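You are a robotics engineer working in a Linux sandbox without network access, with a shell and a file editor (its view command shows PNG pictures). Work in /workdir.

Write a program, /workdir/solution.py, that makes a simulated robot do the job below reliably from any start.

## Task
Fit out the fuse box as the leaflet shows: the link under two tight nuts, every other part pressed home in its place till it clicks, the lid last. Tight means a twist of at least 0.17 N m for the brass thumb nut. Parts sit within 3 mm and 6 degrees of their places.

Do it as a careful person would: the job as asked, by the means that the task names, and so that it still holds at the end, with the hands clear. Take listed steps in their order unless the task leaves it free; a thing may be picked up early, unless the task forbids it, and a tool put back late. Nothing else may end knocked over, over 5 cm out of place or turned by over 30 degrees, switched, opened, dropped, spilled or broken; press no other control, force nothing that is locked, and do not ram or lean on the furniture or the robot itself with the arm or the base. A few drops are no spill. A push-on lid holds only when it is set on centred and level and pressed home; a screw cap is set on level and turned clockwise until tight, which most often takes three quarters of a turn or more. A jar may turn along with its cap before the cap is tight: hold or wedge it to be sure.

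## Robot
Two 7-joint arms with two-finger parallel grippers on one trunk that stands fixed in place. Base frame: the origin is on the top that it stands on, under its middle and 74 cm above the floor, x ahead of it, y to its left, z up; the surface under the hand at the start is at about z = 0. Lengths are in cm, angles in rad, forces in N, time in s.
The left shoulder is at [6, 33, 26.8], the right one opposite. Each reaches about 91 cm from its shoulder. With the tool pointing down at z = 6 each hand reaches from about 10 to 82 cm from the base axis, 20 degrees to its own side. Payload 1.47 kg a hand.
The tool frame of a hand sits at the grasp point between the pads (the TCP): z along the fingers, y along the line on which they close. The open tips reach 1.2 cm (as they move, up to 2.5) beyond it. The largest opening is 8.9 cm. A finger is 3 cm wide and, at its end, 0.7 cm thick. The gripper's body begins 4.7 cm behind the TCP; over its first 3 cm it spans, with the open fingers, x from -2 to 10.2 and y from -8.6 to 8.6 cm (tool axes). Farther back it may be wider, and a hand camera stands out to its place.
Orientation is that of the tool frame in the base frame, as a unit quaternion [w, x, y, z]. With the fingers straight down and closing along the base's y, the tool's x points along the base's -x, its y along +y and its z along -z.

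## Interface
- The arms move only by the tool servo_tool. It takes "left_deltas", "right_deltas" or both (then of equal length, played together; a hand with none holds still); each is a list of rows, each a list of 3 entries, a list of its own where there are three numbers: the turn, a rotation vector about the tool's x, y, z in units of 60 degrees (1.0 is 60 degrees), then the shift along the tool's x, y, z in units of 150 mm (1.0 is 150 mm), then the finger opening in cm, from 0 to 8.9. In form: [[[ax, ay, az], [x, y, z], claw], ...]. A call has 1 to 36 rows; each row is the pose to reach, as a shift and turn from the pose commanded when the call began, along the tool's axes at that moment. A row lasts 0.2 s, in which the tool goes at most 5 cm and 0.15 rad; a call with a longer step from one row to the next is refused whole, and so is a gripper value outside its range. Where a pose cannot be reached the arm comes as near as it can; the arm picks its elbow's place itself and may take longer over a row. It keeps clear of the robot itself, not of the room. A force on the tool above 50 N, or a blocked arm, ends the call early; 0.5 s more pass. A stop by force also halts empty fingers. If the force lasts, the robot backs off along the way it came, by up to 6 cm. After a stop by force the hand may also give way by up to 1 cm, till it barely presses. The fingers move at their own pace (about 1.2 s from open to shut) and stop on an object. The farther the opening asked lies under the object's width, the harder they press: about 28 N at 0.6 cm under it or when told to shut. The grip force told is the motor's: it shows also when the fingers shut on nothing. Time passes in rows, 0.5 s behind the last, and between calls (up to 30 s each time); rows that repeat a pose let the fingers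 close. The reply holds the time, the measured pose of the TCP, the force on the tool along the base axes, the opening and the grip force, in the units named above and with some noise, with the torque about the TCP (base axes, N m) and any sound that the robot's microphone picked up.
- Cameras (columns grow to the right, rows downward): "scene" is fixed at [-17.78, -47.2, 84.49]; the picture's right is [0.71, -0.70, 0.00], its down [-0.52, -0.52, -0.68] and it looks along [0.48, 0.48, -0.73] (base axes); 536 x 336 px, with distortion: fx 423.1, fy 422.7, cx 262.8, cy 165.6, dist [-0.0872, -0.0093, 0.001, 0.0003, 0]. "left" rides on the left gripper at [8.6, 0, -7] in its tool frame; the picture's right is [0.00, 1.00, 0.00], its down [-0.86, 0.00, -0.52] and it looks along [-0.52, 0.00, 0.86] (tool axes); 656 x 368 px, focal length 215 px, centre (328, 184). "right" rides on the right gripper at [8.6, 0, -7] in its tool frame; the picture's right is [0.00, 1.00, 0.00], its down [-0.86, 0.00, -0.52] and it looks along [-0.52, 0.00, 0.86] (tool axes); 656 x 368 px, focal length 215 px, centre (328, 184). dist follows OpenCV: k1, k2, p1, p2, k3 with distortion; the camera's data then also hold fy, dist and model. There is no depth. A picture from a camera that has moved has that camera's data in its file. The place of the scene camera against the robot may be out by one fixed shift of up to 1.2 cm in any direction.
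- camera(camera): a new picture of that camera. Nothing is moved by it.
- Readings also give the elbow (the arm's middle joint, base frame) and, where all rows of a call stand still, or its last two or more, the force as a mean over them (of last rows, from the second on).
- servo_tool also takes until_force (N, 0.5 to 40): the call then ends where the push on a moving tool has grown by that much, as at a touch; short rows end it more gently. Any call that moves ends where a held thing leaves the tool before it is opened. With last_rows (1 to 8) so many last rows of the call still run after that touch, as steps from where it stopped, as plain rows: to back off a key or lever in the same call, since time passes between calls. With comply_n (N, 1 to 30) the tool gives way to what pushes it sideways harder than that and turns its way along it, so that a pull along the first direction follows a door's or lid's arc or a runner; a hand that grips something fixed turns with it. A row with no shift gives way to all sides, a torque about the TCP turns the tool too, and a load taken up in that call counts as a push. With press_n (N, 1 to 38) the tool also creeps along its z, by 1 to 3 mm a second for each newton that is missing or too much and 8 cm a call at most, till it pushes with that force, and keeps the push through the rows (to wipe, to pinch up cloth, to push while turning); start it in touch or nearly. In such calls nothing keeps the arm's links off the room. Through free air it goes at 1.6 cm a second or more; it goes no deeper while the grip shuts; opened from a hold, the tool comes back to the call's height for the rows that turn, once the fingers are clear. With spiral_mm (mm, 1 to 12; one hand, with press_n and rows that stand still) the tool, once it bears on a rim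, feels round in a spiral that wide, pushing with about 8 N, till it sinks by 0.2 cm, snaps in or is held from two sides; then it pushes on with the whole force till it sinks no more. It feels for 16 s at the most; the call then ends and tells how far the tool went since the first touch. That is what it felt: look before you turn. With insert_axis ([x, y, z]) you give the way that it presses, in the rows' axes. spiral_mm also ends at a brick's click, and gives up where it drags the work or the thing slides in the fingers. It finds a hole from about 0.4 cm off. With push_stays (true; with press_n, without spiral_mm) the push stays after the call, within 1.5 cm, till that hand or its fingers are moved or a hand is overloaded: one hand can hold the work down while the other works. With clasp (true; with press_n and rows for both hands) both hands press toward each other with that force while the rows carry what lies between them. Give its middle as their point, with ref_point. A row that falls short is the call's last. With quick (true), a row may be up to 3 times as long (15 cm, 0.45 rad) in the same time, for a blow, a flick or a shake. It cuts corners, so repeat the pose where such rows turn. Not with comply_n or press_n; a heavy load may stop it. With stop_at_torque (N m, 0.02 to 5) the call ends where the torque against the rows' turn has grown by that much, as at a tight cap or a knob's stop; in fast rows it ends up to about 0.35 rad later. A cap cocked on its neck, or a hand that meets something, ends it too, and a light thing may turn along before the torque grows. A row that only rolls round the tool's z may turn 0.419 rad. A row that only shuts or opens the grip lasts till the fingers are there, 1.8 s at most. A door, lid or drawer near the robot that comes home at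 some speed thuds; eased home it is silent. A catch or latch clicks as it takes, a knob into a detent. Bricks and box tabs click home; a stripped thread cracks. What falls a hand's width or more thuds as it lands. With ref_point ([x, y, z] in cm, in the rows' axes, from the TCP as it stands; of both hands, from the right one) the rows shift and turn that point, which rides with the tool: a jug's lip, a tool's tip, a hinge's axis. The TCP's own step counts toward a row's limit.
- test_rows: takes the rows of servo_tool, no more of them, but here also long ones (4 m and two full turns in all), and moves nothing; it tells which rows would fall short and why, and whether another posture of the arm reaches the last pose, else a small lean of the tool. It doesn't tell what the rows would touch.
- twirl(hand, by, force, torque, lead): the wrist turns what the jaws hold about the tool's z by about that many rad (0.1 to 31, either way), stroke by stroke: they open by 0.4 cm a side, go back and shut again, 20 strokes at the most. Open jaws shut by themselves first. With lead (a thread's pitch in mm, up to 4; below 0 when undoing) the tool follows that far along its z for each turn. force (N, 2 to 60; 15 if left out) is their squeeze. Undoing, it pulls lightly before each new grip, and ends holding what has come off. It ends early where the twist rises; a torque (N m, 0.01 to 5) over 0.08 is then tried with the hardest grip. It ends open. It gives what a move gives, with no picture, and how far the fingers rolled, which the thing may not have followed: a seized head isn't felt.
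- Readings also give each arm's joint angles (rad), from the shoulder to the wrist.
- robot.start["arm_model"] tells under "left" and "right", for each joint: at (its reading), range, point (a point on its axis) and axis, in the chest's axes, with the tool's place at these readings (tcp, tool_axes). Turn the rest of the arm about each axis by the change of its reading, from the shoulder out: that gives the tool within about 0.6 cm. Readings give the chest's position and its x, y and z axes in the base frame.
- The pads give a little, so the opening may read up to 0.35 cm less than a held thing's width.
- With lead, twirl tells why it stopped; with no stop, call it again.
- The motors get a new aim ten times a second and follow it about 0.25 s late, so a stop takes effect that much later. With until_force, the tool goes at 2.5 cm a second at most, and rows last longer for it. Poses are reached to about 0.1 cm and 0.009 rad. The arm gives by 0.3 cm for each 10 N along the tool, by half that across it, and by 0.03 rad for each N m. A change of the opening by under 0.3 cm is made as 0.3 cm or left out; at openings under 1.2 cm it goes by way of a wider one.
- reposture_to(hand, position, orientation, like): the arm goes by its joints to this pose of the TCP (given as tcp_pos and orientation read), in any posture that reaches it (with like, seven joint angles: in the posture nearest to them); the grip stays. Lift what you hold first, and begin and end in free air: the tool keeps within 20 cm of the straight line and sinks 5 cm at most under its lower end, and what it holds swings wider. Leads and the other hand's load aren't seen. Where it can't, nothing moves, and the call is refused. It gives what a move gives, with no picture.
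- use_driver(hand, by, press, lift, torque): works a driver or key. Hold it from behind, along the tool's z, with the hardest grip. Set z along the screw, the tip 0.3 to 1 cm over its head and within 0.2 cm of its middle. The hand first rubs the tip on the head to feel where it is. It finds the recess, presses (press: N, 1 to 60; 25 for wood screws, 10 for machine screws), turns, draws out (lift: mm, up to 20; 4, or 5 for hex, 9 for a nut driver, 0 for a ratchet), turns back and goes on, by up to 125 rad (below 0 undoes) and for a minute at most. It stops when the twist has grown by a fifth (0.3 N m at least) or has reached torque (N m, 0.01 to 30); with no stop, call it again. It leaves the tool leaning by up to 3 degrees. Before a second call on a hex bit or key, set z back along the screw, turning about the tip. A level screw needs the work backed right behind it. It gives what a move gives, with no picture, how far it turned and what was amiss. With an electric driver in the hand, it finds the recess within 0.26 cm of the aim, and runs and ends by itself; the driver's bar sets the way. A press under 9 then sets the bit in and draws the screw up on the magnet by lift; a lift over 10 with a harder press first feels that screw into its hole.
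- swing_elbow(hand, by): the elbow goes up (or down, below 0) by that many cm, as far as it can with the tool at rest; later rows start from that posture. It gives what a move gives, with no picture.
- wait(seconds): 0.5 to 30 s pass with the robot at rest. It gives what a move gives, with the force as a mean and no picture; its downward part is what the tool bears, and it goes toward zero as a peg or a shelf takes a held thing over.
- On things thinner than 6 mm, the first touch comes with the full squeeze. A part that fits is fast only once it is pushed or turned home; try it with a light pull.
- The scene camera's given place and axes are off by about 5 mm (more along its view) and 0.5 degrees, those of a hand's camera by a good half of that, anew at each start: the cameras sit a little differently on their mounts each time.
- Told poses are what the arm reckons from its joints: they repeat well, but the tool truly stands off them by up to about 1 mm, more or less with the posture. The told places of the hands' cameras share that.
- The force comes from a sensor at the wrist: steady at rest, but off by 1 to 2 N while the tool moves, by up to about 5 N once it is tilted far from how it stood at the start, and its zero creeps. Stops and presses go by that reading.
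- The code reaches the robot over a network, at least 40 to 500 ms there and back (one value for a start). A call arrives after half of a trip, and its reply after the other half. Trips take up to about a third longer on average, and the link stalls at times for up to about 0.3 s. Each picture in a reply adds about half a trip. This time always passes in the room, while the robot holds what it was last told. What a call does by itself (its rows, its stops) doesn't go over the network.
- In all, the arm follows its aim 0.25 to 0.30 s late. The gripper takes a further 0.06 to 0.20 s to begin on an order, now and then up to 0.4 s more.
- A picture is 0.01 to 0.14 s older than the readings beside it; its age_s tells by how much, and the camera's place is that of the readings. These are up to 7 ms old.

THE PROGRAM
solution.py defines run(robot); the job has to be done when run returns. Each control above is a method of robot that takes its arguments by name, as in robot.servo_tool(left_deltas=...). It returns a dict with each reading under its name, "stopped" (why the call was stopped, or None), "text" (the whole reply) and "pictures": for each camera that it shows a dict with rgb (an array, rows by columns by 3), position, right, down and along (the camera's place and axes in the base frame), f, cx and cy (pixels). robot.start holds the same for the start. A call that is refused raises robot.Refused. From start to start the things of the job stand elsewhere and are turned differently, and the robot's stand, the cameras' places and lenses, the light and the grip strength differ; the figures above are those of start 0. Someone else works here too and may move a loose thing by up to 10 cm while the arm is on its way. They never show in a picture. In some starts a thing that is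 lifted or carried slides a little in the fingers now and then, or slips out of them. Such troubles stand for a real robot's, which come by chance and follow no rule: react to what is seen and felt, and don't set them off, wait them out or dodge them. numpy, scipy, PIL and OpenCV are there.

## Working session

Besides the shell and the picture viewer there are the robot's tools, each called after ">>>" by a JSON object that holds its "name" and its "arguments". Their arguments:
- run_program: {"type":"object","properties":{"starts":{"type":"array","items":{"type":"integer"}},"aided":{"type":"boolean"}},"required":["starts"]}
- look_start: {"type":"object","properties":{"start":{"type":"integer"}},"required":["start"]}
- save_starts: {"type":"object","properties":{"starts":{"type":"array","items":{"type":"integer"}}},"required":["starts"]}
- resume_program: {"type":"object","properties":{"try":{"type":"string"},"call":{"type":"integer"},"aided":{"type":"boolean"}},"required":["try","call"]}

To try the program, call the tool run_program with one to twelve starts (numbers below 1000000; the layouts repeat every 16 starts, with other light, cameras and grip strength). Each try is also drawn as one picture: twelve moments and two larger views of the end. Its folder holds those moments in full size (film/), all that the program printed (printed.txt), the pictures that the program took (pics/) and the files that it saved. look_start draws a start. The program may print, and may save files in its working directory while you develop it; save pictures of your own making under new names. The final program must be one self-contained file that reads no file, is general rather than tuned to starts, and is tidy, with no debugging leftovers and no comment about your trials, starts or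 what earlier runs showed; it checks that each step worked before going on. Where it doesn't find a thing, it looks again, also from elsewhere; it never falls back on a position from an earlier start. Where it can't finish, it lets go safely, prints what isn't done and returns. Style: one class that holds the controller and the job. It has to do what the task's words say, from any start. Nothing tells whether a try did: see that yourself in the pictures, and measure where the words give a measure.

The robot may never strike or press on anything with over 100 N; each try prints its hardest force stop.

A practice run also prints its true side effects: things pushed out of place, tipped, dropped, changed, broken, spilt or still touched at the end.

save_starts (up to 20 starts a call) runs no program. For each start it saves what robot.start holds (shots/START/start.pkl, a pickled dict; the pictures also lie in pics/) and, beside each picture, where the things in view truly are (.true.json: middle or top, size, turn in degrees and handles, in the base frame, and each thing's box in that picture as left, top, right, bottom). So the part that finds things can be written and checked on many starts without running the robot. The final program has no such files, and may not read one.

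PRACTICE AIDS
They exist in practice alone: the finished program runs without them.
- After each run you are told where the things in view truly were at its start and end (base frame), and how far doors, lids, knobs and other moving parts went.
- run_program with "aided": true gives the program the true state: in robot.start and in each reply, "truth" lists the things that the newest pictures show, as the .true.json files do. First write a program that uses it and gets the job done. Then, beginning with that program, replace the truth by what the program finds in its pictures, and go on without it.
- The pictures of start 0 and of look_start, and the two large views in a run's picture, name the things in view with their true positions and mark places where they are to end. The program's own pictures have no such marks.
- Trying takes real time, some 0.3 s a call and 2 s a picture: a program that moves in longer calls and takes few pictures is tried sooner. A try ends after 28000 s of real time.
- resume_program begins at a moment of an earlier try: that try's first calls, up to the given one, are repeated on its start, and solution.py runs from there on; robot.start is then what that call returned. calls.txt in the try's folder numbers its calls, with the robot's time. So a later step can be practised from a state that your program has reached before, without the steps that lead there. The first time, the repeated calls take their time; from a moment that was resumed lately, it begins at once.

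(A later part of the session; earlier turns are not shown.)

View /workdir/v/ends.png

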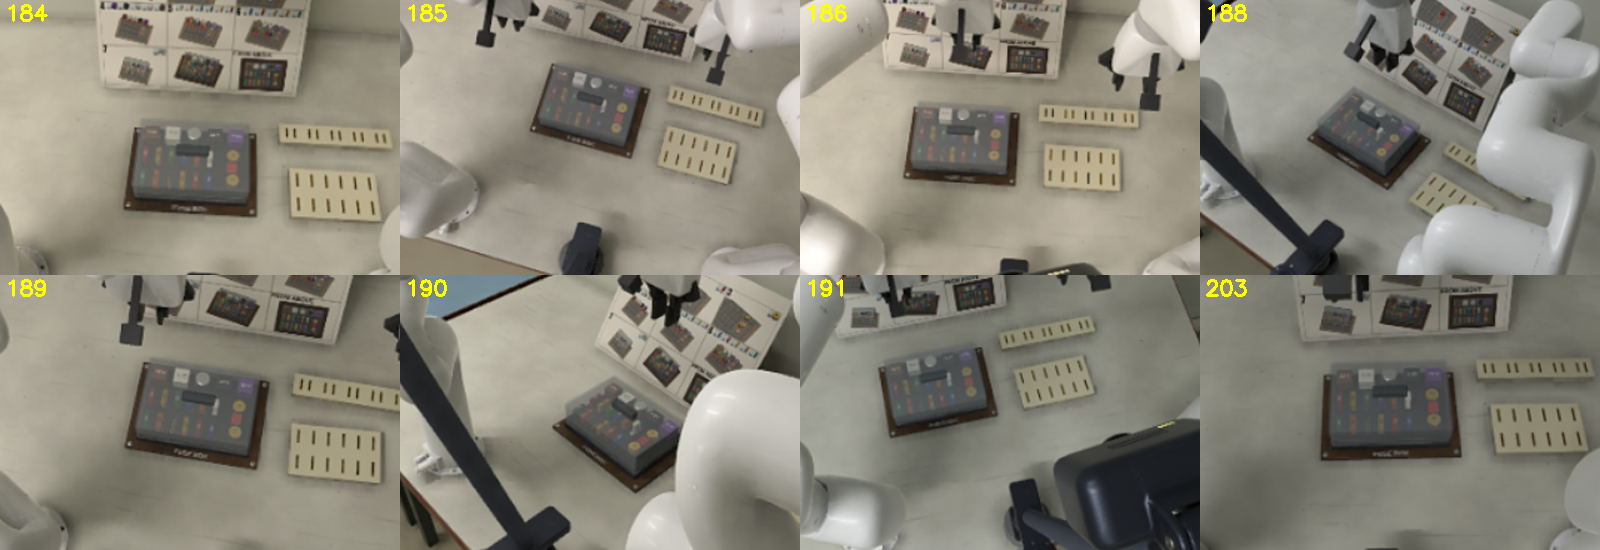

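View /workdir/runs/066_start191/film.png

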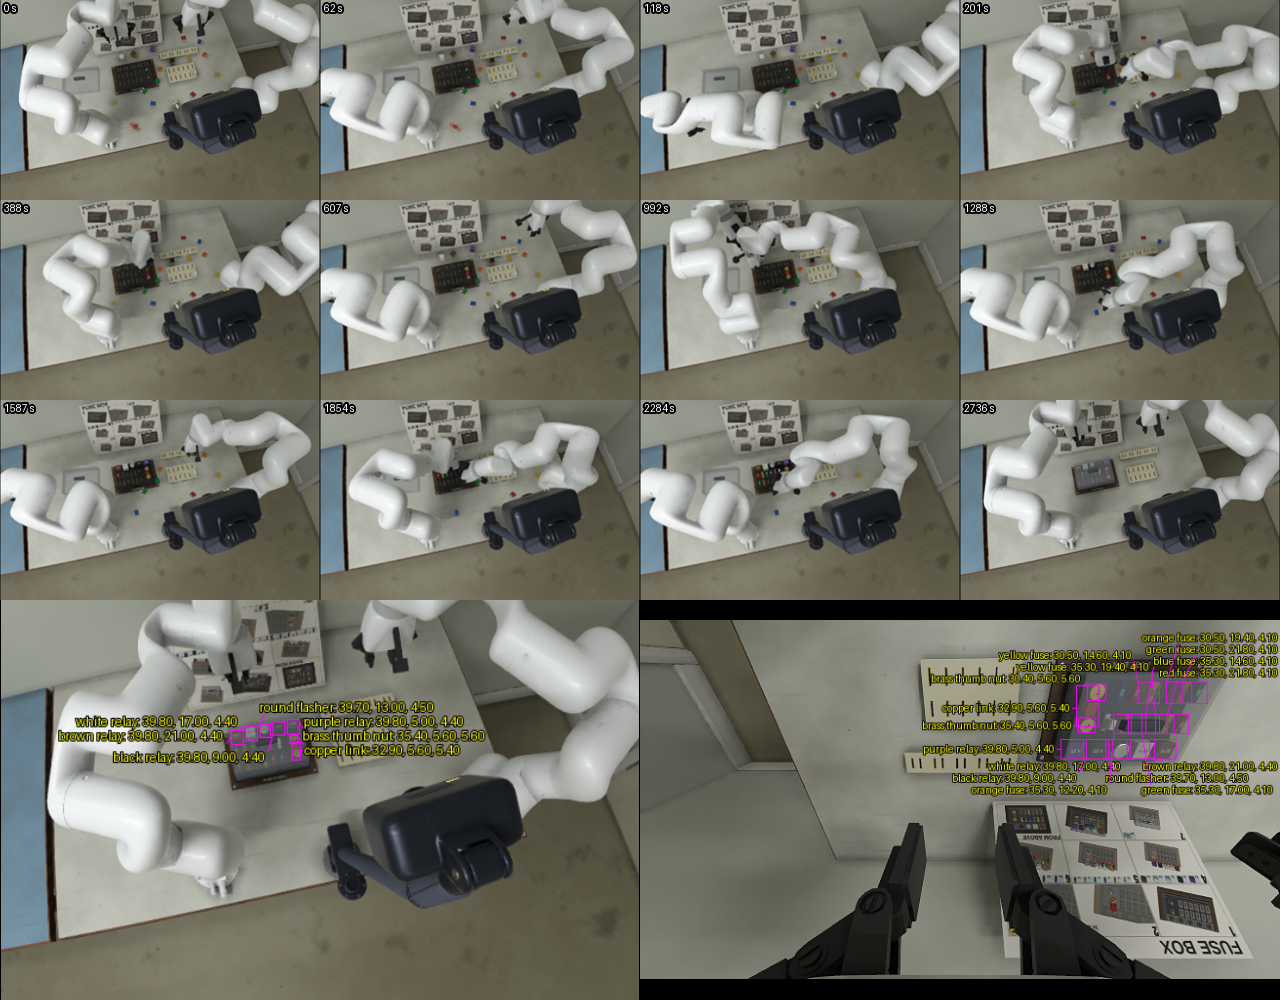

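```bash
cd /workdir && grep -nE "open\(|imread|imwrite|np\.(load|save)|pickle|truth|DEBUG|debug|TODO|os\.|sys\." solution.py | head -20; echo ---; grep -nE "^(import|from|class|def run)" solution.py; echo ---; grep -niE "trial|earlier run|start [0-9]|runs? show" solution.py; echo ---; awk 'length>120' solution.py | wc -l; sed -n 1,40p solution.py; echo ---; for d in runs/065_* runs/066_*; do echo "$d: $(grep -c 'has left' $d/printed.txt) drops; $(grep Setback $d/printed.txt | tr '\n' '|') $(tail -1 $d/printed.txt)"; done; tail -15 runs/066_start191/calls.txt | cut -c1-220
```

```text
---
10:import collections
11:import contextlib
12:import functools
13:import itertools
14:from types import SimpleNamespace
16:import cv2
17:import numpy as np
18:from scipy.optimize import least_squares
19:from scipy.spatial.transform import Rotation
454:class Step:
750:class Fitter:
882:class Thing:
894:class Held(Thing):
902:class Rack:
1271:class Setback(Exception):
1275:class NoWay(Setback):
1290:class FuseBoxJob:
2382:def run(robot):
---
---
0
"""Fit out the fuse box with two arms.

Loose parts lie on their sides. One hand picks a part up by its edges and hands it to the
other, which takes it by its top and presses it into its socket. Everything is found by fitting
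solid models to pictures of the hand cameras, which are calibrated on the box at the start.

Lengths are in cm. A pose is a 4 x 4 matrix. A part's own frame has its origin in the middle of
its top, z toward its pins and x along its socket's slots.
"""
import collections
import contextlib
import functools
import itertools
from types import SimpleNamespace

import cv2
import numpy as np
from scipy.optimize import least_squares
from scipy.spatial.transform import Rotation

HANDS = ("left", "right")
SIDE = {"left": 1.0, "right": -1.0}
OTHER = {"left": "right", "right": "left"}
X, Y, Z = np.eye(3)
WIDE = 8.9


# ---------------------------------------------------------------------------------- poses

def pose(rotation=None, position=None):
    result = np.eye(4)
    if rotation is not None:
        result[:3, :3] = rotation
    if position is not None:
        result[:3, 3] = position
    return result


def shift(x=0.0, y=0.0, z=0.0):
    return pose(position=(x, y, z))
---
runs/065_start192: 0 drops;  All is fitted.
runs/065_start194: 0 drops;  All is fitted.
runs/065_start195: 2 drops; Setback: the orange fuse has left the left hand.|Setback: the yellow fuse has left the right hand.| All is fitted.
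runs/065_start196: 0 drops; Setback: the brown relay isn't where it was seen.| All is fitted.
runs/065_start197: 3 drops; Setback: the yellow fuse has left the left hand.|Setback: the left hand falls short of its place.|Setback: the red fuse has left the right hand.|Setback: the red fuse has left the right hand.| All is fitted.
runs/065_start198: 0 drops; Setback: the red fuse isn't between the pads of the right hand.| All is fitted.
runs/065_start199: 0 drops;  All is fitted.
runs/065_start209: 1 drops; Setback: the nut isn't between the pads of the left hand.|Setback: the flasher has left the left hand.|Setback: there is no clear way for the right arm.| All is fitted.
runs/066_start184: 0 drops; Setback: the right hand can't grip the orange fuse.| All is fitted.
runs/066_start185: 0 drops;  All is fitted.
runs/066_start186: 0 drops;  All is fitted.
runs/066_start188: 0 drops; Setback: the flasher sits turned in the left hand.| All is fitted.
runs/066_start189: 3 drops; Setback: the link has left the right hand.|Setback: the orange fuse has left the right hand.|Setback: the orange fuse has left the right hand.| All is fitted.
runs/066_start190: 0 drops; Setback: the right hand can't grip the flasher.|Setback: the right hand has met something.| All is fitted.
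runs/066_start191: 2 drops; Setback: the black relay has left the right hand.|Setback: the blue fuse isn't where it was seen.|Setback: the lid has left the left hand.| All is fitted.
runs/066_start203: 0 drops;  All is fitted.
1125 2700.5 s camera
1126 2701.2 s camera
1127 2704.6 s servo_tool
1128 2706.9 s servo_tool
1129 2709.0 s servo_tool
1130 2711.5 s servo_tool
1131 2713.7 s servo_tool
1132 2715.8 s servo_tool
1133 2717.4 s servo_tool
1134 2719.0 s servo_tool
1135 2722.1 s reposture_to
1136 2725.4 s reposture_to
1137 2728.7 s reposture_to
1138 2732.5 s reposture_to
1139 2736.1 s reposture_to
```

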